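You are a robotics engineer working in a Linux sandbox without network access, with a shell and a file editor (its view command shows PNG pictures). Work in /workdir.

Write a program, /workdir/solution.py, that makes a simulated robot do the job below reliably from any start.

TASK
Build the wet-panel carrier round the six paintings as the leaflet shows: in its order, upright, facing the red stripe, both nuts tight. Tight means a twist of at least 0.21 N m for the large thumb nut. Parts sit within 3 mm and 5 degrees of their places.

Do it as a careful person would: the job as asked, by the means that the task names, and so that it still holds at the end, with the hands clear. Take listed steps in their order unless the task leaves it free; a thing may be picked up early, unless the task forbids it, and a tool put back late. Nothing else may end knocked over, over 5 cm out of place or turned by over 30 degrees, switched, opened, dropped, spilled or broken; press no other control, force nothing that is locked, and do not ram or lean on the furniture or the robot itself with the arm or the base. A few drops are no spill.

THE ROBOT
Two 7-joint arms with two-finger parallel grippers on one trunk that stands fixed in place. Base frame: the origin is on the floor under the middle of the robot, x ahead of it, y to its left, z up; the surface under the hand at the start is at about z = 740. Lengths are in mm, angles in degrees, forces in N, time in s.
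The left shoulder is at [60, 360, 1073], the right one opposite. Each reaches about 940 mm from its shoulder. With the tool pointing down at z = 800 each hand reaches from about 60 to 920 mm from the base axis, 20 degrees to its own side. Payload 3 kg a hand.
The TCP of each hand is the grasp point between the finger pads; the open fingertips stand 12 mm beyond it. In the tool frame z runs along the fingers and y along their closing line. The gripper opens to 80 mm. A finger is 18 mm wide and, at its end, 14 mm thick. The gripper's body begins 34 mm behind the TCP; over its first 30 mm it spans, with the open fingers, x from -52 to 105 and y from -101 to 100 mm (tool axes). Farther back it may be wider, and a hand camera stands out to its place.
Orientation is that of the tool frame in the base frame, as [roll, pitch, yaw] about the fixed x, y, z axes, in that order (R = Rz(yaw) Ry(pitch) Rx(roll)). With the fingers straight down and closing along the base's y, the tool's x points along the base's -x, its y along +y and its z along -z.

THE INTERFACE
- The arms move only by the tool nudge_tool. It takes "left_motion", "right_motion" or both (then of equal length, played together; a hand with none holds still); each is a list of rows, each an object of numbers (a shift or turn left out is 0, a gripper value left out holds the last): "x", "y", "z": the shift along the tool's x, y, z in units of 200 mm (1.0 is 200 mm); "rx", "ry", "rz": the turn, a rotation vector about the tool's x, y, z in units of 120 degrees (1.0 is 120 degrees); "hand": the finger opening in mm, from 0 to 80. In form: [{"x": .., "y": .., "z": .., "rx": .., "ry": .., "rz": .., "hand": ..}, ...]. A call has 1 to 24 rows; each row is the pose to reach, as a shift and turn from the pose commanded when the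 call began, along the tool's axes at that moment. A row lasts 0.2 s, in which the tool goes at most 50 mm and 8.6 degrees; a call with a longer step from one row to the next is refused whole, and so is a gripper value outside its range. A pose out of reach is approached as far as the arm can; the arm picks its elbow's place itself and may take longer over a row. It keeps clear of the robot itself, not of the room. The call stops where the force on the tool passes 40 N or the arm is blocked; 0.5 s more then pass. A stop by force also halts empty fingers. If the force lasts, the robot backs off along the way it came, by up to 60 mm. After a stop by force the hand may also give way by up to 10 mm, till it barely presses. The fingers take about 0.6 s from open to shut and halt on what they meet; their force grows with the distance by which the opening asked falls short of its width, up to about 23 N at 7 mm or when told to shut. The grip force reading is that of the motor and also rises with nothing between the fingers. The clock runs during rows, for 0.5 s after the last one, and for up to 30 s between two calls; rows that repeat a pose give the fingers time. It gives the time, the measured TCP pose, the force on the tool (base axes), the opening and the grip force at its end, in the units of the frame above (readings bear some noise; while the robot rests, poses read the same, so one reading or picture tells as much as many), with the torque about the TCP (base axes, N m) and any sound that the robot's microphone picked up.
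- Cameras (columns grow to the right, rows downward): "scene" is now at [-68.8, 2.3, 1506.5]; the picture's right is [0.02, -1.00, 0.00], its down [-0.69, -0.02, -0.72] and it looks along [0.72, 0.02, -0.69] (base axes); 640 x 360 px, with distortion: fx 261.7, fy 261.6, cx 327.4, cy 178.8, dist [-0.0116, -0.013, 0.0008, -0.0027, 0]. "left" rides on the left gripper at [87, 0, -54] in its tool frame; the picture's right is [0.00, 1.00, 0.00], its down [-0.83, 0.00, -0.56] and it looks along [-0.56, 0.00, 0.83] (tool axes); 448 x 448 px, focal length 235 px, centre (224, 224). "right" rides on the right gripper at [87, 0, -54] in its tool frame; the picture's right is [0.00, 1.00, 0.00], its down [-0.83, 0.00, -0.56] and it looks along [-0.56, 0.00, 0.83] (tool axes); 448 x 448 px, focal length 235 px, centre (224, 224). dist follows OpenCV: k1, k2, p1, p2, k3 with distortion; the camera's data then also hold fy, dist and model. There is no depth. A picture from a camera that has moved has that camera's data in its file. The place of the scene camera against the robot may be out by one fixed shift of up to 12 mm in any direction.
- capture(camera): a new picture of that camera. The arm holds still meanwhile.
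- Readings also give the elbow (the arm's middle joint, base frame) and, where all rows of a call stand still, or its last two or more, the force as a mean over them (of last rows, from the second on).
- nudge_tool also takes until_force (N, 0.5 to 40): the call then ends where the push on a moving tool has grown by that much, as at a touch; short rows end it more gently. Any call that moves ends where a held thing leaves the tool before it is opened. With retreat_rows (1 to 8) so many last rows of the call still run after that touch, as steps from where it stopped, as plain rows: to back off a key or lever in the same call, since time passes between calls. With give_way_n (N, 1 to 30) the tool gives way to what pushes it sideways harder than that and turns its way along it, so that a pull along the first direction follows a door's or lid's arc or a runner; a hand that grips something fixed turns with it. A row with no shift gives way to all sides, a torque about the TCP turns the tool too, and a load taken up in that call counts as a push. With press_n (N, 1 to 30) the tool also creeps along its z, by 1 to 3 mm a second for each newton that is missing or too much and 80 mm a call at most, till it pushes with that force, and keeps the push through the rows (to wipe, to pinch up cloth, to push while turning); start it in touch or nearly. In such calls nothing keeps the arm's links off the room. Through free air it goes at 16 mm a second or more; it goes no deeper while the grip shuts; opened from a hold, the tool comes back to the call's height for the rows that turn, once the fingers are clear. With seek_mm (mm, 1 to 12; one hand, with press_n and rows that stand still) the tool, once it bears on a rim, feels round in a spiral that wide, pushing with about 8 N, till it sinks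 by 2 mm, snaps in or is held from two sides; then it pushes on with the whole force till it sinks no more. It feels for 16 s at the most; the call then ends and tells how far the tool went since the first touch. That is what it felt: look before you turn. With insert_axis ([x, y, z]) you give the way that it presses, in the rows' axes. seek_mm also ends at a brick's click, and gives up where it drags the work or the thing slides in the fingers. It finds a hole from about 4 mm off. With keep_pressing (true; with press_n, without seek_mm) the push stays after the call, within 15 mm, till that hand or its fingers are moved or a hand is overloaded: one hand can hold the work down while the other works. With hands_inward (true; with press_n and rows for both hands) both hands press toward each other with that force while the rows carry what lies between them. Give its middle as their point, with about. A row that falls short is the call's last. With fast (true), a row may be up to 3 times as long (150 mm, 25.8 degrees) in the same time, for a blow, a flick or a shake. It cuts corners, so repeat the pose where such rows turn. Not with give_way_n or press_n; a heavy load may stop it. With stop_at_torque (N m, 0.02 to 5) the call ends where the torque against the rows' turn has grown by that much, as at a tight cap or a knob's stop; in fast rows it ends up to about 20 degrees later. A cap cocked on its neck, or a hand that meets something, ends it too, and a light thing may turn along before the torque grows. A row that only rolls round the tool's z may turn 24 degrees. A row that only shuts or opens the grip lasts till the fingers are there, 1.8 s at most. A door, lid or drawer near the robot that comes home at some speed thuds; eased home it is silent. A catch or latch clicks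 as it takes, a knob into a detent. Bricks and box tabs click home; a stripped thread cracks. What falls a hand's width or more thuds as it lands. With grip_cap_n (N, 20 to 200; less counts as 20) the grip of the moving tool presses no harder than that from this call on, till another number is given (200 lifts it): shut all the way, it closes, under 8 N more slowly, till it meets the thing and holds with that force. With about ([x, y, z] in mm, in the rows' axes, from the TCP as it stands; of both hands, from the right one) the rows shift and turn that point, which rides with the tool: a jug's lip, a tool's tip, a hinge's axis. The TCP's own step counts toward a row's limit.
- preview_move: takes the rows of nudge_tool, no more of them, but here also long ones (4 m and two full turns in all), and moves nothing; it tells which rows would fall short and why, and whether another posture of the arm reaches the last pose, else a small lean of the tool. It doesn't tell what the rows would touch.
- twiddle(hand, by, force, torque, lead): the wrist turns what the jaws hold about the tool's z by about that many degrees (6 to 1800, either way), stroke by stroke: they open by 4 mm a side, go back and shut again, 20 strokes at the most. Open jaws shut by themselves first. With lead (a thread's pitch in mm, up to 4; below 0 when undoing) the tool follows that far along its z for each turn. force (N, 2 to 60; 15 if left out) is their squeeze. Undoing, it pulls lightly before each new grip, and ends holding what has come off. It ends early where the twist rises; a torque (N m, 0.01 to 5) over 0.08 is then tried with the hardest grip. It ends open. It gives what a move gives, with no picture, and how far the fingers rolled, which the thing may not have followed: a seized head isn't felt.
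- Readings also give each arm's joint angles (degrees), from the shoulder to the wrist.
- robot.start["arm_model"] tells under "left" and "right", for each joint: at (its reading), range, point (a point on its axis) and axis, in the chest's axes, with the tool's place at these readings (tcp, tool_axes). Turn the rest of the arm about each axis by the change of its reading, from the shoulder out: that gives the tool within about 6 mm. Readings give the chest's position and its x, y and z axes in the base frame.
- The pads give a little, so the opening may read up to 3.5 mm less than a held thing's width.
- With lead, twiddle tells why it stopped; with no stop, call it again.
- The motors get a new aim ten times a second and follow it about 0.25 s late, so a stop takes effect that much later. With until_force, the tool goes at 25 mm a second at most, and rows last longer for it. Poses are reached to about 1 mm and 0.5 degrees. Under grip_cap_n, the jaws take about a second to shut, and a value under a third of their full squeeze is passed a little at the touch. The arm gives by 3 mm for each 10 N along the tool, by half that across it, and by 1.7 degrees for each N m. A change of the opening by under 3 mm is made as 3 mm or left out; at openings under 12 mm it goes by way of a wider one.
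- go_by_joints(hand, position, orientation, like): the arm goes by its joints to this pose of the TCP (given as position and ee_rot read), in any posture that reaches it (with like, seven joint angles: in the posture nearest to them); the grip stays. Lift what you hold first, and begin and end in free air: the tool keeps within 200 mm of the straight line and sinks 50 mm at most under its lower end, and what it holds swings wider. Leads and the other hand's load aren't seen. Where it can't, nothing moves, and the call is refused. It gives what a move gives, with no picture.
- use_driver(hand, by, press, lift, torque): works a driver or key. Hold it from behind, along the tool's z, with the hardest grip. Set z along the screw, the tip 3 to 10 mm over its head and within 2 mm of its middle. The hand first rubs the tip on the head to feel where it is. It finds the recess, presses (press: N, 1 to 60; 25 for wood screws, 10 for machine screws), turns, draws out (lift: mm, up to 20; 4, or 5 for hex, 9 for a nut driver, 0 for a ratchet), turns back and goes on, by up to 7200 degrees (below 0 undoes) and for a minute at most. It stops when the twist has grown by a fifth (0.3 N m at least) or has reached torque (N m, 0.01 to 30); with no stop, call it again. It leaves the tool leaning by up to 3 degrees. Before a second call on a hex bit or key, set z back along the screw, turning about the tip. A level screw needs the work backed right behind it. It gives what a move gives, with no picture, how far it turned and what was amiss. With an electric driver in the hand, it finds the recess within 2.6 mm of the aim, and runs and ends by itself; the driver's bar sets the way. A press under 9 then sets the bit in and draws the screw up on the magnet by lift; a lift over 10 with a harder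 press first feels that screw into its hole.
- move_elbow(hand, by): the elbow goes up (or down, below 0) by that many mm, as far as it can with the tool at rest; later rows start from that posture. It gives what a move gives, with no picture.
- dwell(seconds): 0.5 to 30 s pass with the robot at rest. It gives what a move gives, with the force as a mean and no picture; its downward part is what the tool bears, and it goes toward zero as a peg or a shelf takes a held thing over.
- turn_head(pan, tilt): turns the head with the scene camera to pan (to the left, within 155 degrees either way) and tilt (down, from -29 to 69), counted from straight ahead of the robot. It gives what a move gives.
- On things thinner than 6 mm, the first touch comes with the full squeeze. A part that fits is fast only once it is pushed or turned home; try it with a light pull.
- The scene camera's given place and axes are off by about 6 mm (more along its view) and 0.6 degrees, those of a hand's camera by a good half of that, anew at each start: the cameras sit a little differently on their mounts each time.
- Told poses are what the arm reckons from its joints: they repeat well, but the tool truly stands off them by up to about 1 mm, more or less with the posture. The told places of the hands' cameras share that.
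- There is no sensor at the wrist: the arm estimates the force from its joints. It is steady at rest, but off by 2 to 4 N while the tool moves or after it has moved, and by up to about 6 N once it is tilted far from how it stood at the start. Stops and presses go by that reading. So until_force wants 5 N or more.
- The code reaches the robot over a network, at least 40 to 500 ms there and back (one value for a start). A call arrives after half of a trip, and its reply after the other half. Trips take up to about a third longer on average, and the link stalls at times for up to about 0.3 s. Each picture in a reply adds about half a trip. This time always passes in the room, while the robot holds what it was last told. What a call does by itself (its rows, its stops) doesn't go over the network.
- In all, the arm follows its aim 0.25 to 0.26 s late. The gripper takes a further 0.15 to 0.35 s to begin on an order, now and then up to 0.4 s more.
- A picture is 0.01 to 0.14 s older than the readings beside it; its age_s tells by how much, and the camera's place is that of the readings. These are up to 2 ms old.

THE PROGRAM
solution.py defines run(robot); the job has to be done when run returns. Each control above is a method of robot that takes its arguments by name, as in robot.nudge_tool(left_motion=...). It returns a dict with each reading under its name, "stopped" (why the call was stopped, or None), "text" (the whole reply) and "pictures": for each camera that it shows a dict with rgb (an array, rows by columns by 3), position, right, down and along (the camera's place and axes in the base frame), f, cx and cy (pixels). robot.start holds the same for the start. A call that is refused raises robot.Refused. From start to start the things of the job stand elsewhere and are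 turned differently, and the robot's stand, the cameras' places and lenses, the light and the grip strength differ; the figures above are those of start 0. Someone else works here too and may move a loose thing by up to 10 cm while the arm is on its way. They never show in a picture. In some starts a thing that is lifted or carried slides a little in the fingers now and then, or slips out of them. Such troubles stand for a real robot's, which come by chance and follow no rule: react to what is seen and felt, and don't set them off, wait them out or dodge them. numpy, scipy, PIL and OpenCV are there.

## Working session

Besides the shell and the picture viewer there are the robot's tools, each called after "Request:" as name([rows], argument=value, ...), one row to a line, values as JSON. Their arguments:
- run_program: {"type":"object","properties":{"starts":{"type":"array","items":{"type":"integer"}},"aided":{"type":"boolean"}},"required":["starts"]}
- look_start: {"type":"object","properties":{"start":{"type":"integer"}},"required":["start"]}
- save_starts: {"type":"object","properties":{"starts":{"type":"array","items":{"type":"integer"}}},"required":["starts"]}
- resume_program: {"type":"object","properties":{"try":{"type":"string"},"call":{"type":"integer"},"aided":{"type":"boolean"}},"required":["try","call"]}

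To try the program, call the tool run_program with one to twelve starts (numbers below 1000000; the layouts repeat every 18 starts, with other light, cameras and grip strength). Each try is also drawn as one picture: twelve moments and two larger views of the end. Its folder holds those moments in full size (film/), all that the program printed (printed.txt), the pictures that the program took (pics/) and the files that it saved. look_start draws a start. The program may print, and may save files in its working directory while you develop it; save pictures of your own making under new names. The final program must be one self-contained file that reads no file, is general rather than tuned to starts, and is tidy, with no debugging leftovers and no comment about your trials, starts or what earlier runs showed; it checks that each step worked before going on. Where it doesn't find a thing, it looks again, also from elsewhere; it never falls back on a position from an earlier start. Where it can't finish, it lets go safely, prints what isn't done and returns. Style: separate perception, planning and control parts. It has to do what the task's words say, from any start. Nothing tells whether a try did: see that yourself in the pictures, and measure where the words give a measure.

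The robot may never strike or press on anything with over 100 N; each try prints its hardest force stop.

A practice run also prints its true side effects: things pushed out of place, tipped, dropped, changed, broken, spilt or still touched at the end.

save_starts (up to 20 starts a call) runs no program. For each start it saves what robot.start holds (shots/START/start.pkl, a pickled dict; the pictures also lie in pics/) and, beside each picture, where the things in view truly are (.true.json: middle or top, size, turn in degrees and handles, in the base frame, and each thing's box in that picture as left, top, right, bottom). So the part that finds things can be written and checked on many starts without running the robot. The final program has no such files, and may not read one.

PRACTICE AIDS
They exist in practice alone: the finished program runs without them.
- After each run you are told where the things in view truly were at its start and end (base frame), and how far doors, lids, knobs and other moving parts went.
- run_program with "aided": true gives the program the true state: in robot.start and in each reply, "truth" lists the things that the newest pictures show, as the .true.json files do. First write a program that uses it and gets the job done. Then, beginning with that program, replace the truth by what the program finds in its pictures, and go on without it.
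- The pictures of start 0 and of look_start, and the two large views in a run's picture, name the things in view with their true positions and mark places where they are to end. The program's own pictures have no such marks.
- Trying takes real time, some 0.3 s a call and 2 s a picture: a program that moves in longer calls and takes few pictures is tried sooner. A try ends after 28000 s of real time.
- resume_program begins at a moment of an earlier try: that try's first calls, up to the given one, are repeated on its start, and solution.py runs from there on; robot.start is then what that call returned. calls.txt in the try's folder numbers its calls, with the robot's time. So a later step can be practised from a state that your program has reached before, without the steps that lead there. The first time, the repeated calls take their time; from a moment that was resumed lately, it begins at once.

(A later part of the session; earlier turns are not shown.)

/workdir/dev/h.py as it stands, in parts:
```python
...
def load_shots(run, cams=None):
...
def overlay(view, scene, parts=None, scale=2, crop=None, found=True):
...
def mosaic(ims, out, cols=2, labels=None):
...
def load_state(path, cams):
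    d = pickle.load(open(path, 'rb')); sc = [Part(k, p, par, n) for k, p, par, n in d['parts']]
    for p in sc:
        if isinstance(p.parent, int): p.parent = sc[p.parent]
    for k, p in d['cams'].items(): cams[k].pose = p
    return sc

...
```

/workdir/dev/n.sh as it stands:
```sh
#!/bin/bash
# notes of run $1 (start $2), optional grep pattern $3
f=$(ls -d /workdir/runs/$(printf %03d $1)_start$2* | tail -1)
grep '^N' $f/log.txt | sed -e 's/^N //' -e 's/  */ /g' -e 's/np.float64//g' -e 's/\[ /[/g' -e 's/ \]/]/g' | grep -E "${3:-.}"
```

```bash
cd /workdir; for s in 164 166 169 170; do echo == $s; grep -B3 -A3 "passed its limit" runs/058_start$s/log.txt | grep -v "^      stopped" | cut -c1-210; done
```

```text
== 164
N sight floor base [ 0.7 -0.7 -0.1] own  [  0.91 167.06] T d[-0.1  0.2 -0.5] yaw 0.3 tilt 0
  #87 nudge r 9 {'until_force': 14.0} [749.4, -0.5, 907.9] [180.0, -0.1, -75.1] F [0.3, -1.9, 1.6] M [0.28, -0.01, 0.18] gap 35.6 q [ 27  54   2  59  -2  67 -77] t 163.9 
  #88 nudge r 7 {'until_force': 9.0} [749.1, -0.2, 883.0] [180.0, -0.1, -75.1] F [0.5, -1.2, 1.0] M [0.24, 0.12, 0.18] gap 35.6 q [ 26  56   2  60  -2  64 -77] t 166.1 
  #89 nudge r 1  [749.1, -1.5, 883.3] [180.0, 0.1, -75.1] F [0.4, -0.3, 1.0] M [0.11, -0.01, 0.17] gap 5.5 q [ 26  56   2  60  -2  64 -77] t 167.5 stopped in row 1 (right hand): the force on the tool passed its
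  #90 nudge r 13 {'until_force': 20.0} [695.6, -14.8, 884.5] [180.0, -0.1, -75.2] F [0.9, 0.4, -2.3] M [-0.13, 0.1, 0.06] gap 5.5 q [ 27  43   2  83  -2  54 -75] t 171.0 
  #91 nudge r 1  [696.3, -15.1, 883.5] [-180.0, 0.2, -75.1] F [0.2, -2.0, 0.8] M [0.05, 0.15, 0.06] gap 5.5 q [ 26  43   2  83  -2  54 -76] t 172.1 
  #92 nudge r 1  [695.9, -14.4, 883.6] [-180.0, 0.2, -75.1] F [-0.8, 0.3, 0.3] M [0.09, -0.1, -0.01] gap 30.6 q [ 27  43   2  83  -2  54 -76] t 173.5 
== 166
  #99 capture left shot 22
N hold nut k 0 [0.85 0.85] [0.  1.  1.5] T d[-1.3 -0.3  0.7] yaw 56.1 tilt 0
  #100 nudge l 1  [578.5, 265.1, 763.0] [-179.9, 0.0, 179.9] F [2.2, -0.2, -0.1] M [-0.06, 0.56, -0.06] gap 27.0 q [ 11  30   0 130   1  20  10] t 161.8 
  #101 nudge l 5 {'until_force': 7.0} [578.9, 265.2, 754.2] [-179.9, 0.0, 179.9] F [-1.4, -0.2, 0.6] M [-0.02, 0.24, 0.05] gap 27.0 q [ 11  32   0 129   1  19  10] t 163.9 stopped in row 5 (left hand): the forc
  #102 nudge l 1  [579.0, 265.2, 754.2] [-179.9, 0.0, 179.9] F [-1.4, -0.1, 0.4] M [-0.04, 0.23, 0.06] gap 27.0 q [ 11  32   0 129   1  19  10] t 164.8 
  #103 nudge l 1 {'until_force': 7.0} [579.0, 265.2, 754.2] [-179.9, 0.0, 179.9] F [-1.4, -0.1, 0.3] M [-0.03, 0.22, 0.05] gap 27.0 q [ 11  32   0 129   1  19  10] t 165.7 
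  #105 capture left shot 23
== 169
  #331 go_by l 0 {'like': array([ -3.,  -6.,   0., 159.,   0.,  27.,  -3.])} [444.2, 380.7, 882.5] [-179.9, -0.2, 179.9] F [-0.9, 1.1, -1.8] M [0.0, -0.07, -0.11] gap 35.1 q [  1  -6  -5 159  -1  27  -2] t 537.
  #332 nudge l 2  [444.0, 380.4, 822.0] [180.0, -0.2, 179.8] F [-0.6, 1.7, -0.1] M [-0.12, -0.04, -0.08] gap 35.1 q [  2   6  -4 158   2  15  -4] t 539.0 
  #333 nudge l 22 {'until_force': 6.0} [444.2, 380.2, 757.8] [180.0, -0.2, 179.8] F [0.3, -0.1, -0.1] M [0.12, 0.03, 0.08] gap 35.1 q [ -3  20   0 156   0   5  -3] t 544.1 
  #334 nudge l 3 {'until_force': 6.0} [444.6, 380.2, 752.5] [180.0, -0.2, 179.8] F [-0.5, 1.0, 1.2] M [-0.01, 0.03, -0.02] gap 35.1 q [ -3  21   0 155   0   4  -3] t 545.4 stopped in row 3 (left hand): the forc
  #335 nudge l 1  [444.6, 380.2, 752.5] [180.0, -0.2, 179.8] F [-0.2, 0.7, 1.5] M [0.01, 0.04, -0.02] gap 35.1 q [ -3  21   0 155   0   4  -3] t 546.3 
  #336 nudge l 2 {'until_force': 6.0} [445.5, 380.1, 752.5] [180.0, -0.2, 179.8] F [-1.2, 1.2, 0.9] M [-0.05, -0.06, -0.04] gap 35.1 q [ -3  21   0 155   0   4  -3] t 547.7 stopped in row 2 (left hand): the for
== 170
  #276 nudge r 3 {'press_n': 9.0} [606.1, -487.1, 768.4] [180.0, 0.0, -139.9] F [3.7, 0.6, 9.1] M [0.27, 0.19, 0.04] gap 39.7 q [-12  33  -1 123   1  24 -54] t 541.4 
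  #277 nudge r 4 {'press_n': 9.0} [590.4, -487.1, 768.3] [-179.9, -0.1, -139.8] F [4.4, 2.5, 9.1] M [0.04, 0.34, -0.14] gap 40.0 q [-13  32  -1 126   1  22 -54] t 542.9 
  #278 nudge r 3 {'press_n': 9.0} [575.2, -487.6, 768.1] [-179.6, -0.1, -139.8] F [1.5, 0.8, 9.1] M [-0.13, 0.07, 0.01] gap 40.0 q [-13  30  -1 129   0  20 -54] t 544.2 
  #279 nudge r 3 {'press_n': 9.0} [564.7, -487.3, 768.6] [-179.9, 0.0, -140.0] F [0.1, 0.8, -0.2] M [-0.08, 0.07, 0.01] gap 40.0 q [-13  29  -1 131   1  20 -55] t 545.6 stopped in row 3 (right hand): the force 
  #280 nudge r 4  [564.5, -487.3, 817.9] [-180.0, -0.1, -140.0] F [-0.7, -0.7, -1.9] M [0.19, -0.11, 0.03] gap 40.0 q [-13  22  -1 133   0  26 -54] t 547.1 
  #281 go_by r 0 {'like': array([ -7.,  11.,   0., 134.,  -7.,  34.,  89.])} [573.1, -425.9, 889.5] [-179.9, 3.6, 90.0] F [-0.6, 0.0, -1.8] M [0.08, -0.06, 0.07] gap 40.0 q [ -3  12  -4 134  -5  34  88] t 551.4
  #282 nudge r 1  [573.1, -425.9, 889.4] [-179.9, 3.6, 90.0] F [-0.6, 0.1, -1.8] M [0.07, -0.05, 0.07] gap 80.0 q [ -3  12  -4 134  -5  34  88] t 552.7 
--
  #307 nudge r 4 {'press_n': 9.0} [515.3, -495.7, 768.5] [180.0, 0.1, -140.1] F [4.0, 0.2, 8.1] M [0.38, 0.22, -0.03] gap 39.7 q [-17  25   0 140   0  15 -57] t 611.8 
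  #308 nudge r 4 {'press_n': 9.0} [500.5, -495.4, 768.4] [180.0, 0.0, -139.6] F [3.7, 2.5, 10.0] M [-0.02, -0.3, 0.25] gap 40.0 q [-17  24   0 143   0  14 -57] t 613.4 
  #309 nudge r 4 {'press_n': 9.0} [484.7, -495.5, 768.4] [180.0, 0.0, -139.6] F [4.0, 1.1, 8.3] M [0.37, 0.11, -0.05] gap 40.0 q [-18  22   0 146   0  12 -58] t 614.9 
  #310 nudge r 3 {'press_n': 9.0} [470.0, -495.7, 769.5] [-179.7, -0.1, -139.7] F [-0.7, -0.4, 0.4] M [0.26, -0.07, 0.04] gap 40.0 q [-18  21   0 148   0  10 -58] t 616.8 stopped in row 3 (right hand): the forc
  #311 nudge r 4  [469.1, -495.4, 818.3] [-179.7, -0.1, -139.7] F [0.2, 0.1, -0.7] M [-0.1, 0.23, -0.11] gap 40.0 q [-18  12   0 150  -1  18 -58] t 618.8 
  #312 go_by r 0 {'like': array([-10.,  -1.,   0., 151.,  -8.,  29.,  87.])} [482.2, -434.5, 889.9] [-179.9, 3.7, 90.0] F [0.5, -0.2, 0.0] M [0.13, 0.15, -0.14] gap 40.0 q [ -5  -1  -4 151  -8  29  87] t 623.1 
  #313 nudge r 1  [482.2, -434.3, 890.0] [-179.9, 3.7, 90.1] F [0.6, -0.2, -0.2] M [0.14, 0.15, -0.15] gap 80.0 q [ -5  -1  -4 151  -8  29  87] t 624.4 
```

```bash
cd /workdir/dev; dev=1; ./n.sh 58 171 "perch"; ./n.sh 58 167 "survey|^ \[|plan|choice" | cut -c1-330 | head -14; cat > t93.py <<'E'
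from h import *
run='/workdir/runs/058_start171'; V,cams=load_shots(run); sc=load_state(run+'/c232.pkl',cams)
g=[p for p in sc if p.kind=='guard' and p.parent is None][0]
W=[v for v in V if 213<int(v.tag)<=232]
ims=[overlay(v,sc,[g],scale=1) for v in W[-4:]]
sc=load_state(run+'/c504.pkl',cams); g=[p for p in sc if p.kind=='guard' and p.parent is None][0]
ims+=[overlay(v,sc,[g],scale=1) for v in V if 480<int(v.tag)<=504][-4:]
mosaic(ims,'../tmp/m1.png',4)
E
python t93.py; sed -n '/^def still_there/,$p' ../src/c_finding.py
```

```text
perch [435.1 475.5] -102.3
survey [] floor 0.92 rack 0.78 rack 0.77 handle 0.86 bar 0.74 stand 0.8 stand 0.8 nut 0.78 nut 0.77 [np.float32(0.37), np.float32(0.79)] leaflet 0.63
 [('floor', 728, 33, -177), ('rack', 754, 328, -93), ('rack', 828, -190, -86), ('handle', 614, 282, 87), ('bar', 520, -121, 103), ('stand', 693, 482, -97), ('stand', 806, -361, 92), ('nut', 548, 183, 0), ('nut', 541, 76, 0), ('leaflet', 1025, 135, -87)] [array([1.32, -1.25, 1.43, -0.24, -0.18, 0.23]), array([-2.09, -1.21, 2.5 , 
plan [('floor', [-40, 0, 0]), ('rack', [-85, -6, 0])]
== choice wall left 0.4 (90, 0) call 81
survey [] ['floor', (0.91)] ['rack', (0.72)] ['rack', (0.81)] ['handle', (0.54)] ['bar', (0.76)] ['stand', (0.93)] ['stand', (0.86)] ['nut', (0.88)] ['nut', (0.84)] handle 0.58
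 [('floor', 688, 34, -176), ('rack', 754, 328, -93), ('rack', 744, -197, -86), ('handle', 884, -482, 89), ('bar', 520, -121, 103), ('stand', 693, 482, -97), ('wall', 613, 401, -32), ('stand', 806, -361, 92), ('nut', 548, 183, 0), ('nut', 541, 76, 0), ('leaflet', 1025, 135, -87)] [array([1.32, -1.25, 1.43, -0.24, -0.18, 0.23]), a
plan None
survey [] ['floor', (0.91)] ['rack', (0.78)] ['rack', (0.81)] ['handle', (0.58)] ['bar', (0.76)] ['stand', (0.94)] ['stand', (0.84)] ['nut', (0.87)] ['nut', (0.86)]
 [('floor', 688, 34, -176), ('rack', 754, 328, -93), ('rack', 744, -197, -86), ('handle', 883, -483, 90), ('bar', 520, -121, 103), ('stand', 693, 482, -97), ('wall', 526, 391, -30), ('stand', 806, -361, 92), ('nut', 548, 183, 0), ('nut', 541, 76, 0), ('leaflet', 1025, 135, -87)] [array([1.32, -1.25, 1.43, -0.24, -0.18, 0.23]), a
plan None
plan None
survey [] ['floor', (0.91)] ['rack', (0.77)] ['rack', (0.82)] ['handle', (0.62)] ['bar', (0.76)] ['stand', (0.93)] ['stand', (0.86)] ['nut', (0.85)] ['nut', (0.85)]
 [('floor', 688, 34, -176), ('rack', 754, 328, -93), ('rack', 744, -197, -86), ('handle', 884, -484, 91), ('bar', 520, -121, 103), ('stand', 693, 482, -97), ('wall', 526, 391, -30), ('stand', 806, -361, 92), ('nut', 548, 183, 0), ('nut', 541, 75, 0), ('leaflet', 1025, 135, -87)] [array([1.32, -1.25, 1.43, -0.24, -0.18, 0.23]), a
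plan None
def still_there(views, parts, base):
    """Fits a thing on the table anew, with all that it bears. False if the views don't show it near its place."""
    pose = base.pose
    search(views, parts, base, sliding(base, 9, 5), (1.2, 1.2, 1, 1, 1, 1))
    refine(views, parts, {base: sliding(base)}, tolerances=(1.5, 1.0))
    share, amount = support(views, parts, *group_of(parts, base))
    DEBUG.append(("follow", base.kind, share))  #dbg
    if share < FOUND or amount < 8:
        base.pose = pose
    return base.pose is not pose


def follow_up(views, parts):
    """Fits the known things anew, and looks all over for those that have gone. Returns the ones not found."""
    gone = [group_of(parts, base) for base in bases_of(parts) if not still_there(views, parts, base)]
    gone = [group for group in gone if len(group) > 1 or group[0].kind not in ("rack", "stand")]
    for group in list(gone):
        known, pose = [part for part in parts if not any(part in missing for missing in gone)], group[0].pose
        locate(group, views, known, Overhead(views, WORK_AREA, known))
        if support(views, known + group, *group)[0] < FOUND:
            group[0].pose = pose
            continue
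        gone.remove(group)
        if group[0].kind == "floor" and stripe_lead(views, parts, group[0]) < 0:
            turn_round(group[0])
    return [group[0] for group in gone]


# =====================================================================================
# Perception: finding what has fallen
# =====================================================================================

# The ways in which a part that has fallen may lie, and the heights of the table, the holders and the carrier under it.
ATTITUDES = {"painting": [frame(roll=roll) for roll in (0, 20, 40, 60, 77, 90)] + [frame(pitch=8, roll=90)],
             "guard": [frame(roll=roll) for roll in (0, 30, 60, 90)] + [frame(pitch=8, roll=90)],
             "wall": [frame(pitch=pitch) for pitch in (0, 81, 90, 99, -81, -90, -99)],
             "bar": [frame(), frame(roll=180)], "handle": [frame(), frame(roll=100)], "nut": [frame()]}
LEVELS = (0, 18)
ANYHOW = (6, 6, 6, 6, 6, 4)
Guess = namedtuple("Guess", "gain share parent pose")


def middle_of(part):
    return apply(part.world(), np.mean(part.shape.bounds, axis=0))


def glimpse(view, point):
    """How large things at a point appear in a view; 0 if it doesn't show the point."""
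    pixel, depth = view.project(point[None])
    return float(view.shows(pixel, 25)[0]) / np.linalg.norm(point - view.eye[:3, 3]) * (depth[0] > 30)


def best_views(views, point, count=6):
    return sorted(views, key=lambda view: -glimpse(view, point))[:count]


def holder_places(parts, part):
    """The free places that a part may have dropped into, each as a holder and a pose on it."""
    places = [(floor_of(parts), raised(seats[0], (THREAD_START - NUT_SEAT) * (name == "nut")))
              for name, step in LEAFLET if name == part.name for seats in step]
    if part.kind == "wall":
        places += [(stand, frame(z=STAND_HEIGHT, yaw=yaw)) for stand in of_kind(parts, "stand") for yaw in (0, 180)]
    if part.kind in PANELS:
        places += [(rack, frame(0, y, SLOT_FLOOR)) for rack in of_kind(parts, "rack") for y in SLOT_Y]
    return [(holder, pose) for holder, pose in places
            if not any(thing is not part and thing.parent is holder and np.abs(thing.pose - pose)[1:3, 3].max() < 10
                       and (thing.kind in PANELS or abs(thing.pose[0, 3] - pose[0, 3]) < 10) for thing in parts)]


def at_rest(part, others):
    """Whether a part lies on the table or on the other solids, and not in them."""
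    solids = Solids([(part.pose, part.shape.boxes)])
    return solids.lowest() > TABLE - 4 and -9 < min(solids.lowest() - TABLE, solids.gap_to(others)) < 4


def weigh(views, parts, part, bonus=0.0):
    """The guess that a part is where it is put; its gain tells how much better the views are explained with it than without."""
    others = [thing for thing in parts if thing is not part]
    near = [thing for thing in others if np.linalg.norm(middle_of(thing) - middle_of(part)) < 220]
    gain = evidence(views, parts, part, *near) - (evidence(views, others, *near) if near else 0)
    if part.kind == "painting":
        gain -= 400 * max(0.2 - hue_shares(views, parts, part)[part.name], 0)
    return Guess(gain + bonus, support(views, parts, part)[0], part.parent, part.pose)


def holder_guesses(views, parts, part):
    for part.parent, pose in holder_places(parts, part):
        for shift in range(-40, 41, 20) if part.parent.kind == "rack" else [0]:
            part.pose = pose @ frame(x=shift)
            near = best_views(views, middle_of(part))
            if part.parent.kind == "rack":
                search(near, parts, part, (10, 0, 0, 5, 0, 0), (1, 1, 1, 0.5, 1, 1))
            refine(near, parts, {part: (0.7, 0.7, 0.2, 0.7, 0.3, 0.3)}, tolerances=(1.5, 1.0))
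            yield weigh(near, parts, part, 10)


def free_guesses(views, parts, part, spot, span, expected):
    """Guesses for a part that lies anyhow within a span of a spot, among them the pose that it is expected at."""
    others = Solids((thing.world(), thing.shape.boxes) for thing in parts if thing is not part)
    overhead = Overhead(best_views(views, np.r_[spot, TABLE], 8), (spot - span, spot + span), [])
    part.parent, poses = None, [expected]
    for attitude, level in itertools.product(ATTITUDES[part.kind], LEVELS):
        rest = raised(attitude, level - Solids([(attitude, part.shape.boxes)]).lowest())
        likely = overhead.likely_poses([part], 40, range(0, 360, 4), rest)
        poses += [pose for pose in likely if Solids([(pose, part.shape.boxes)]).gap_to(others) > -12][:5]
    for part.pose in poses:
        near = best_views(views, middle_of(part))
        refine(near, parts, {part: ANYHOW}, tolerances=(4, 3, 2, 1))
        apart = all(np.linalg.norm(middle_of(thing) - middle_of(part)) > 8 for thing in parts if thing is not part)
        if apart and at_rest(part, others):
            yield weigh(near, parts, part)


def sky_lead(views, scene, painting):
    """How much paler the side that should be painted is along its top than along its foot; nan if it doesn't show."""
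    paleness = []
    for heights in (range(78, 95, 4), range(18, 35, 4)):
        strip = [(x, -2.3, z) for x in range(-66, 67, 4) for z in heights]
        colours = colours_at(facing(views, painting, -1), scene, painting, strip).reshape(-1, 3)
        paleness.append(known_mean(colours.min(1) / (colours.max(1) + 5), np.nan))
    return paleness[0] - paleness[1]


def choose_twin(views, parts, panel, expected):
    """Of the four poses of a panel that have the same outline, takes the one that its picture and its past suggest."""
    middle, answers = frame(z=panel.shape.bounds[1][2] / 2), []
    for panel.pose in [panel.pose @ middle @ turn @ inverse(middle)
                       for turn in (frame(), frame(yaw=180), frame(roll=180), frame(pitch=180))]:
        likeness = (np.sum(panel.world()[:3, :3] * expected[:3, :3]) - 1) / 2
        lead = np.nan_to_num(sky_lead(views, parts, panel), nan=0.08) if panel.kind == "painting" else panel.world()[2, 2]
        answers.append((lead + 0.06 * likeness, panel.pose))
    DEBUG.append(("twins", [a[0] for a in answers]))  #dbg
    panel.pose = max(answers, key=lambda answer: answer[0])[1]


def levelled(part, axis):
    """A loose part's pose, turned about its middle till an axis of its own is vertical."""
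    up, middle = part.pose[:3, :3] @ axis * np.sign(part.pose[2, :3] @ axis), middle_of(part)
    turn = unit(np.cross(up, Z) + 1e-12) * np.degrees(np.arccos(min(up[2], 1.0)))
    return from_twist(np.r_[middle, turn]) @ frame(*-middle) @ part.pose


def on_table(part, pose):
    return raised(pose, TABLE - Solids([(pose, part.shape.boxes)]).lowest())


def find_fallen(views, parts, part, expected, spots, span):
    """Looks for a part in the free holders and round the spots, one after the other. False if it isn't found."""
    before, ends = (part.parent, part.pose), (part.world(), expected)
    found = list(holder_guesses(views, parts, part))
    for spot in spots:
        found += free_guesses(views, parts, part, spot, span, expected)
        if any(guess.share > 0.78 and guess.gain > 45 for guess in found):
            break
    DEBUG.append(("fallen", sorted(found, key=lambda guess: -guess.gain)))  #dbg

    def credit(guess):
        place = Part(part.kind, guess.pose, guess.parent).world()
        return guess.gain - max(min(np.linalg.norm((place - end)[:2, 3]) for end in ends) - 120, 0) / 15

    best = max(found, key=credit, default=None)
    if best is None or credit(best) < 15 or best.share < 0.45:
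        part.parent, part.pose = before
        return False
    part.parent, part.pose = best.parent, best.pose
    if part.kind in PANELS:
        choose_twin(best_views(views, middle_of(part)), parts, part, expected)
    steepest = np.eye(3)[np.argmax(np.abs(part.pose[2, :3]))]
    if part.parent is None and abs(part.pose[2, :3] @ steepest) > np.cos(np.radians(3.5)):
        part.pose = levelled(part, steepest)
        if abs(on_table(part, part.pose) - part.pose)[2, 3] < 3:
            part.pose = on_table(part, part.pose)
    return True


DEBUG = []  #dbg
```

View /workdir/tmp/m1.png

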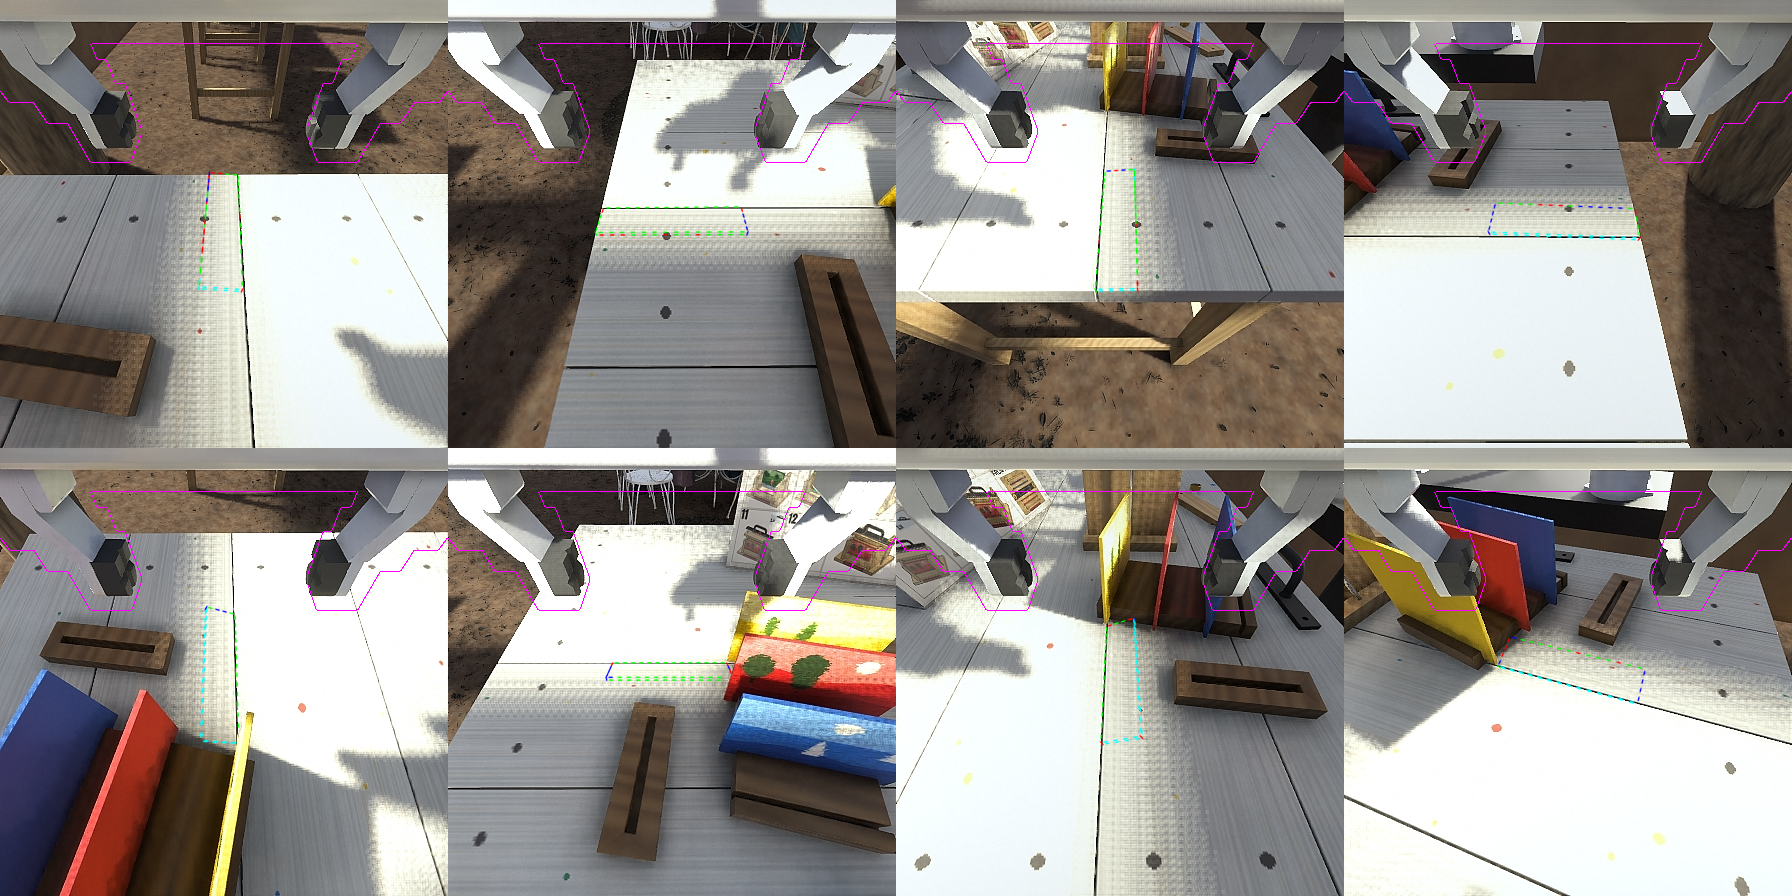

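```bash
cd /workdir; sed -n '1,/^def still_there/p' src/c_finding.py
```

```text
# =====================================================================================
# Perception: finding the things on the table
# =====================================================================================

class Overhead:
    """What several views agree on at a given height, as maps seen from above.

    A cell holds a level edge's strength times the cosine and sine of twice its direction,
    so that clutter cancels out, and how far it stands out by the warm colour of wood.
    """

    CELL = 3.0

    def __init__(self, views, area, known, farthest=750.0):
        self.views, self.low, self.farthest = views, np.array(area[0], float), farthest
        self.count = np.ceil((np.array(area[1]) - self.low) / self.CELL).astype(int)
        self.masks = [uncovered(view, known).astype(np.float32) for view in views]
        self.levels = {}

    def level(self, height):
        if height not in self.levels:
            xs, ys = np.meshgrid(*[low + (np.arange(2 * count) - 0.5) * self.CELL / 2
                                   for low, count in zip(self.low, self.count)], indexing="ij")
            points = np.stack([xs, ys, np.full(xs.shape, TABLE + height)], -1)
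            total, weights = 0.0, 0.6
            for view, mask in zip(self.views, self.masks):
                pixels, depth = view.project(points)
                distance = np.linalg.norm(points - view.eye[:3, 3], axis=-1)
                weight = view.sample(pixels, mask) * view.shows(pixels) * np.clip((self.farthest - distance) / 250, 0, 1)
                total = total + weight[..., None] * self._features(view.sample(pixels), depth / view.focal[0])
                weights = weights + weight
            agreed = cv2.resize((total / weights[..., None]).astype(np.float32), tuple(self.count[::-1]),
                                interpolation=cv2.INTER_AREA)
            edges, warm = agreed[..., :2], np.maximum(agreed[..., 2] - 0.3, 0)
            self.levels[height] = np.dstack([cv2.GaussianBlur(edges, (0, 0), 0.6) - 0.7 * cv2.GaussianBlur(edges, (0, 0), 3.5),
                                             cv2.GaussianBlur(warm, (0, 0), 1.0) - cv2.GaussianBlur(warm, (0, 0), 9.0)])
        return self.levels[height]

    def _features(self, image, pixel_size):
        smooth = cv2.GaussianBlur(image @ OPPONENT, (0, 0), 0.7)
        along_x, along_y = (cv2.Sobel(smooth, cv2.CV_32F, *order, scale=0.125) for order in ((0, 1), (1, 0)))
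        xx, yy, xy = ((a * b).sum(-1) for a, b in ((along_x, along_x), (along_y, along_y), (along_x, along_y)))
        light = np.abs(smooth[..., 0]) + 25
        contrast = np.sqrt((xx + yy) * 150 / light) * pixel_size / (self.CELL / 2)
        strength = sureness(contrast / 1.6) / (xx + yy + 1e-6)
        return np.dstack([(yy - xx) * strength, -2 * xy * strength, np.clip(smooth[..., 1] / light * 6 - 0.5, 0, 1)])

    def likely_poses(self, group, count, yaws, rest=frame()):
        """The poses at which a group of parts fits best, the best first. rest is how it lies over a point of the table."""
        marks = landmarks(group, rest)
        pad = int(np.linalg.norm(marks[:, :2], axis=1).max() / self.CELL) + 2
        maps = {height: np.pad(self.level(height), ((pad, pad), (pad, pad), (0, 0))) for height in set(marks[:, 2])}
        peaks = []
        for yaw in yaws:
            cells = np.round(apply(frame(yaw=yaw), marks[:, :3])[:, :2] / self.CELL).astype(int) + pad
            score, answers = np.zeros(self.count, np.float32), {}
            for (i, j), (height, direction) in zip(cells, marks[:, 2:]):
                if (height, direction) not in answers:
                    twice = np.radians(2 * (direction + yaw))
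                    answers[height, direction] = maps[height] @ np.float32(Z if direction < 0 else [np.cos(twice), np.sin(twice), 0])
                score += answers[height, direction][i:i + self.count[0], j:j + self.count[1]]
            tops = np.argwhere(score >= cv2.dilate(score, np.ones((7, 7), np.uint8)))
            tops = tops[np.argsort(-score[tuple(tops.T)])[:count]]
            peaks += [(score[i, j], *(self.low + np.array([i, j]) * self.CELL), yaw) for i, j in tops]
        chosen = []
        for _, *peak in sorted(peaks, reverse=True):
            if all(np.hypot(peak[0] - x, peak[1] - y) > 14 or abs(wrap(peak[2] - yaw)) > 15 for x, y, yaw in chosen):
                chosen.append(peak)
            if len(chosen) == count:
                break
        return [frame(x, y, TABLE, yaw) @ rest for x, y, yaw in chosen]


def uncovered(view, parts):
    """The pixels of a view that show neither the fingers nor one of the parts."""
    mask = np.zeros(view.free.shape, np.uint8)
    for part in parts:
        for box in part.shape.boxes if part.kind == "leaflet" else part.shape.hull:
            pixels, depth = view.project(apply(part.world(view.tools), box_corners(box)))
            if depth.min() > 20:
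                cv2.fillConvexPoly(mask, cv2.convexHull(np.round(pixels).astype(np.int32)), 1)
    return view.free & (cv2.dilate(mask, np.ones((3, 3), np.uint8)) == 0)


WOOD = {"wall": list(itertools.product([0], np.linspace(-70, 70, 13), (20, 64, WALL_HEIGHT))),
        "stand": list(itertools.product((-15, 15), np.linspace(-58, 58, 9), [STAND_HEIGHT])),
        "bar": list(itertools.product(np.linspace(-108, 108, 9), (-16, 16), [BAR_HEIGHT]))}


def landmarks(group, rest):
    """What shows of a group from above: x, y, height and an edge's direction, or -1 for wood."""
    placed = [(rest @ inverse(group[0].world()) @ part.world(), part) for part in group]

    def covered(points):
        return any(crosses(apply(inverse(pose), points), 500 * pose[2:3, :3] + 1e-6, part.shape.boxes).any() for pose, part in placed)

    marks = []
    for pose, part in placed:
        marks += [(*apply(pose, point), -1) for point in WOOD.get(part.kind, ()) if tilt_of(pose) < 1]
        for piece in part.shape.pieces:
            along = pose[:3, :3] @ piece[3:6]
            if abs(along[2]) < 0.4 and (piece[6] > 6.2 or part.kind != "wall"):
                across = unit(np.cross(along, Z))
                middle = apply(pose, piece[:3]) + piece[10] * across
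                if not covered(middle + [[-1.5], [1.5]] * across + (2 + abs(piece[10])) * Z):
                    marks.append((*middle, np.round(np.degrees(np.arctan2(along[1], along[0]))) % 180))
    return np.round(np.array(marks) / [1, 1, 4, 1]) * [1, 1, 4, 1]


def new_group(kind):
    """A thing as it stands at the start: the part that is on the table, followed by those that it holds."""
    base = Part(kind, frame(z=TABLE))
    if kind == "stand":
        return [base, Part("wall", frame(z=STAND_HEIGHT), base)]
    if kind == "rack":
        return [base] + [Part("painting" if slot else "guard", frame(0, y, SLOT_FLOOR), base) for slot, y in enumerate(SLOT_Y)]
    return [base]


MOUNT_SLACK = (3, 3, 4.5, 0.35, 0.35, 0.35)
VIEW_SLACK = (0.5, 0.5, 0.5, 0.06, 0.06, 0.06)
TURNS = {"nut": [0], "rack": range(0, 360, 4), "leaflet": range(-130, -49, 2)}


def sliding(part, shift=3.0, turn=2.0):
    """How far the six values of a part that stands on the table may be off."""
    return shift, shift, 0, 0, 0, turn * (part.kind != "nut")


def group_support(views, scene, group):
    """How well the views bear out a group of parts; its weakest member counts half."""
    shares = []
    for part in group:
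        share, amount = support(views, scene, part)
        shares.append((share * amount + 0.3 * 5) / (amount + 5))
    return (np.mean(shares) + min(shares)) / 2


def calibrate(views, scene, tolerances):
    """Fits the cameras' mounts together with the things that stand on the table."""
    freedoms = {part: sliding(part, 4, 3) for part in scene if part.parent is None}
    freedoms.update({view.camera: MOUNT_SLACK for view in views})
    refine(views, scene, freedoms, tolerances=tolerances)


def find_floor(views, area):
    """Finds the floor with cameras that aren't calibrated yet, and calibrates them on it."""
    floor, cameras, answers = Part("floor", frame(z=TABLE)), {view.camera for view in views}, []
    for floor.pose in Overhead(views, area, []).likely_poses([floor], 3, range(0, 180, 4)):
        for camera in cameras:
            camera.pose = np.eye(4)
        calibrate(views, [floor], (7, 5, 4, 3, 2, 1))
        answers.append((group_support(views, [floor], [floor]), floor.pose, {camera: camera.pose for camera in cameras}))
    DEBUG.append(("floor", [a[:2] for a in answers]))  #dbg
    share, floor.pose, mounts = max(answers, key=lambda answer: answer[0])
    for camera in cameras:
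        camera.pose = mounts[camera]
    return floor, share


def locate(group, views, known, overhead, tries=4):
    """Puts a group of parts where the views bear it out best, clear of the known ones. Returns that support."""
    base, scene, answers = group[0], known + group, [(0.0, group[0].pose)]
    taken = Solids.of_parts([part for part in known if part.holder is None])
    flips = (0, 180) if base.kind == "stand" else (0,)
    for pose in overhead.likely_poses(group, 60, TURNS.get(base.kind, range(0, 180, 4))):
        for flip in flips:
            base.pose = pose @ frame(yaw=flip)
            if Solids.of_parts(group).gap_to(taken) > -5:
                search(views, scene, base, sliding(base, 6, 4), (1.2, 1.2, 1, 1, 1, 1))
                refine(views, scene, {base: sliding(base)}, tolerances=(1.5, 1.0))
                answers.append((group_support(views, scene, group), base.pose))
        if len(answers) > tries * len(flips) and max(share for share, _ in answers) > 0.62:
            break
    DEBUG.append((base.kind, answers[1:]))  #dbg
    share, base.pose = max(answers, key=lambda answer: answer[0])
    return share


def colours_at(views, scene, part, points):
    """The colours of points of a part in each view that shows them, and nan in the others."""
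    colours = []
    for view in views:
        spots = apply(part.world(view.tools), points)
        pixels, depth = view.project(spots)
        shown = view.shows(pixels) & ~hidden(spots, view, scene) & (depth > 30) & (depth < 750)
        colours.append(np.where(shown[:, None], view.sample(pixels[None])[0], np.nan))
    return np.array(colours)


def known_mean(values, default=0.0):
    values = values[np.isfinite(values)]
    return values.mean() if len(values) > 5 else default


def stripe_lead(views, scene, floor):
    """How much redder the floor is along the edge where its stripe should be than along the opposite one."""
    redness = []
    for y in (-78, 78):
        red, green, _ = colours_at(views, scene, floor, [(x, y, FLOOR_TOP + 0.5) for x in range(-50, 51, 5)]).T
        redness.append(known_mean((red - green) / (red + green + 10)))
    return redness[0] - redness[1]


def groove_lead(views, scene, wall):
    """How much more the face that should be grooved is striped at the grooves' pitch than the other face."""
    depths = []
    for x in (8.3, -8.3):
        line = [(x, y, z) for z in (40, 60, 80, 100) for y in np.arange(-72, 72, 2.25)]
        light = np.log(colours_at(views, scene, wall, line).sum(2) + 30).reshape(len(views), 4, 8, 8)
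        wave = (light * np.exp(2j * np.pi * np.arange(8) / 8)).mean(3).reshape(len(views), -1)
        depths.append(max(abs(known_mean(row)) for row in wave))
    return depths[0] - depths[1]


def facing(views, part, sign):
    """The views that look at one side of a panel from well off its plane."""
    return [view for view in views if sign * unit(apply(inverse(part.world(view.tools)), view.eye[:3, 3]))[1] > 0.2]


def faces_backward(views, scene, painting):
    """Whether the side that should be painted is plain, while the other one shows a picture."""
    spreads = []
    for sign in (-1, 1):
        grid = [(x, 2.3 * sign, z) for x in range(-66, 67, 4) for z in range(56, 95, 4)]
        shown = [colours[colours.max(1) < 250] for colours in colours_at(facing(views, painting, sign), scene, painting, grid)]
        spreads.append([(colours / (colours.sum(1, keepdims=True) + 20)).std(0).sum() for colours in shown if len(colours) > 200])
    painting.spreads = spreads  #dbg
    return all(spreads) and max(spreads[0]) < 0.028 and min(spreads[1]) > 2.5 * max(spreads[0])


HUES = {"purple": (280, 25), "blue": (216, 20), "green": (112, 28), "yellow": (48, 10), "orange": (25, 8), "red": (1, 10)}


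def hue_shares(views, scene, painting):
    """How much of each of the hues a painting shows near its top, where others shine on it least."""
    colours = [colours_at(views, scene, painting, [(x, 0, PAINTING_HEIGHT + 0.3) for x in range(-70, 71, 2)])]
    for sign in (-1, 1):
        grid = [(x, 2.3 * sign, z) for x in range(-68, 69, 4) for z in range(60, 97, 6)]
        colours.append(colours_at(facing(views, painting, sign), scene, painting, grid))
    colours = np.nan_to_num(np.concatenate([some.reshape(-1, 3) for some in colours]))
    hue, saturation, value = cv2.cvtColor(np.float32(colours[None] / 255), cv2.COLOR_RGB2HSV)[0].T
    weight = np.clip(saturation - 0.12, 0, 0.4) * np.minimum(value * 3, 1)
    return {name + " painting": np.exp(-0.5 * (wrap(hue - middle) / width) ** 2) @ weight / (weight.sum() + 1)
            for name, (middle, width) in HUES.items()}


def name_paintings(views, scene, paintings):
    """Names the paintings after their colours. Returns how much of its colour the faintest one shows."""
    shares = [list(hue_shares(views, scene, painting).values()) for painting in paintings]
    rows, columns = linear_sum_assignment(-np.log(np.array(shares) + 0.02))
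    for row, column in zip(rows, columns):
        paintings[row].name = list(HUES)[column] + " painting"
    DEBUG.append(("colours", np.array(shares)))  #dbg
    return np.array(shares)[rows, columns].min()


WORK_AREA = ((300, -740), (1020, 740))
THINGS = ("rack", "rack", "handle", "bar", "stand", "stand", "nut", "nut")
FOUND = 0.55


def turn_round(part):
    part.pose = part.pose @ frame(yaw=180)


def read_details(views, parts):
    """Settles what the outlines leave open: the sides of the stripe, the grooves and the pictures, and the colours.

    Returns whether the stripe and the colours were plain to see.
    """
    floor = next(part for part in parts if part.kind == "floor")
    if stripe_lead(views, parts, floor) < 0:
        turn_round(floor)
    for part in parts:
        if part.kind == "wall" and groove_lead(views, parts, part) < -0.08:
            turn_round(part)
        if part.kind == "painting" and faces_backward(views, parts, part):
            turn_round(part)
    clearness = name_paintings(views, parts, [part for part in parts if part.kind == "painting"])
    DEBUG.append(("details", stripe_lead(views, parts, floor), clearness))  #dbg
    return stripe_lead(views, parts, floor) > 0.04 and clearness > 0.15


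def first_scene(views):
    """All the things of the job as the views show them, and the names of those that they leave in doubt."""
    floor, share = find_floor(views, WORK_AREA)
    parts, doubts = [floor], [] if share >= FOUND else ["floor"]
    for kind in THINGS:
        group = new_group(kind)
        share = locate(group, views, parts, Overhead(views, WORK_AREA, parts))
        if share < FOUND:
            doubts.append(kind)
            continue
        parts += group
        if kind != "nut":
            calibrate(views, parts, (2, 1))
    if not doubts and not read_details(views, parts):
        doubts.append("colours")
    leaflet, middle = new_group("leaflet"), floor.pose[:2, 3]
    if locate(leaflet, views, parts, Overhead(views, (middle + (100, -450), middle + (560, 450)), parts, 1000)) > 0.45:
        parts += leaflet
    return parts, doubts


def table_area(views, parts):
    """The corners of a rectangle that is all table, and the x of the table's front edge if that shows.

    The rectangle is that round the parts, widened toward the table's edges.
    """
    corners = np.concatenate([apply(part.world(), box_corners(np.array(part.shape.bounds)))[:, :2]
                              for part in parts if part.kind != "leaflet"])
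    inner = np.array([corners.min(0), corners.max(0)])
    area, front = inner.copy(), None
    for side, axis in ((0, 0), (0, 1), (1, 1)):
        outward, strip = 2 * side - 1, inner.copy()
        strip[:, axis] = np.sort(inner[side, axis] + outward * np.array([-15, 285]))
        lines = Overhead(views, strip, parts).level(0)[..., 0] * (2 * axis - 1)
        places = strip[0, axis] + Overhead.CELL * np.flatnonzero(np.percentile(lines, 35, axis=1 - axis) > 0.15)
        if len(places):
            edge = places[outward * places < (outward * places).min() + 8].mean()
            area[side, axis] = outward * max(outward * edge - 17, outward * inner[side, axis])
            front = edge if axis == 0 else front
    return area, front


def bases_of(parts):
    return [part for part in parts if part.parent is None and part.kind != "leaflet"]


def group_of(parts, base):
    return [base] + [part for part in parts if part.base is base and part is not base]


def still_there(views, parts, base):
```

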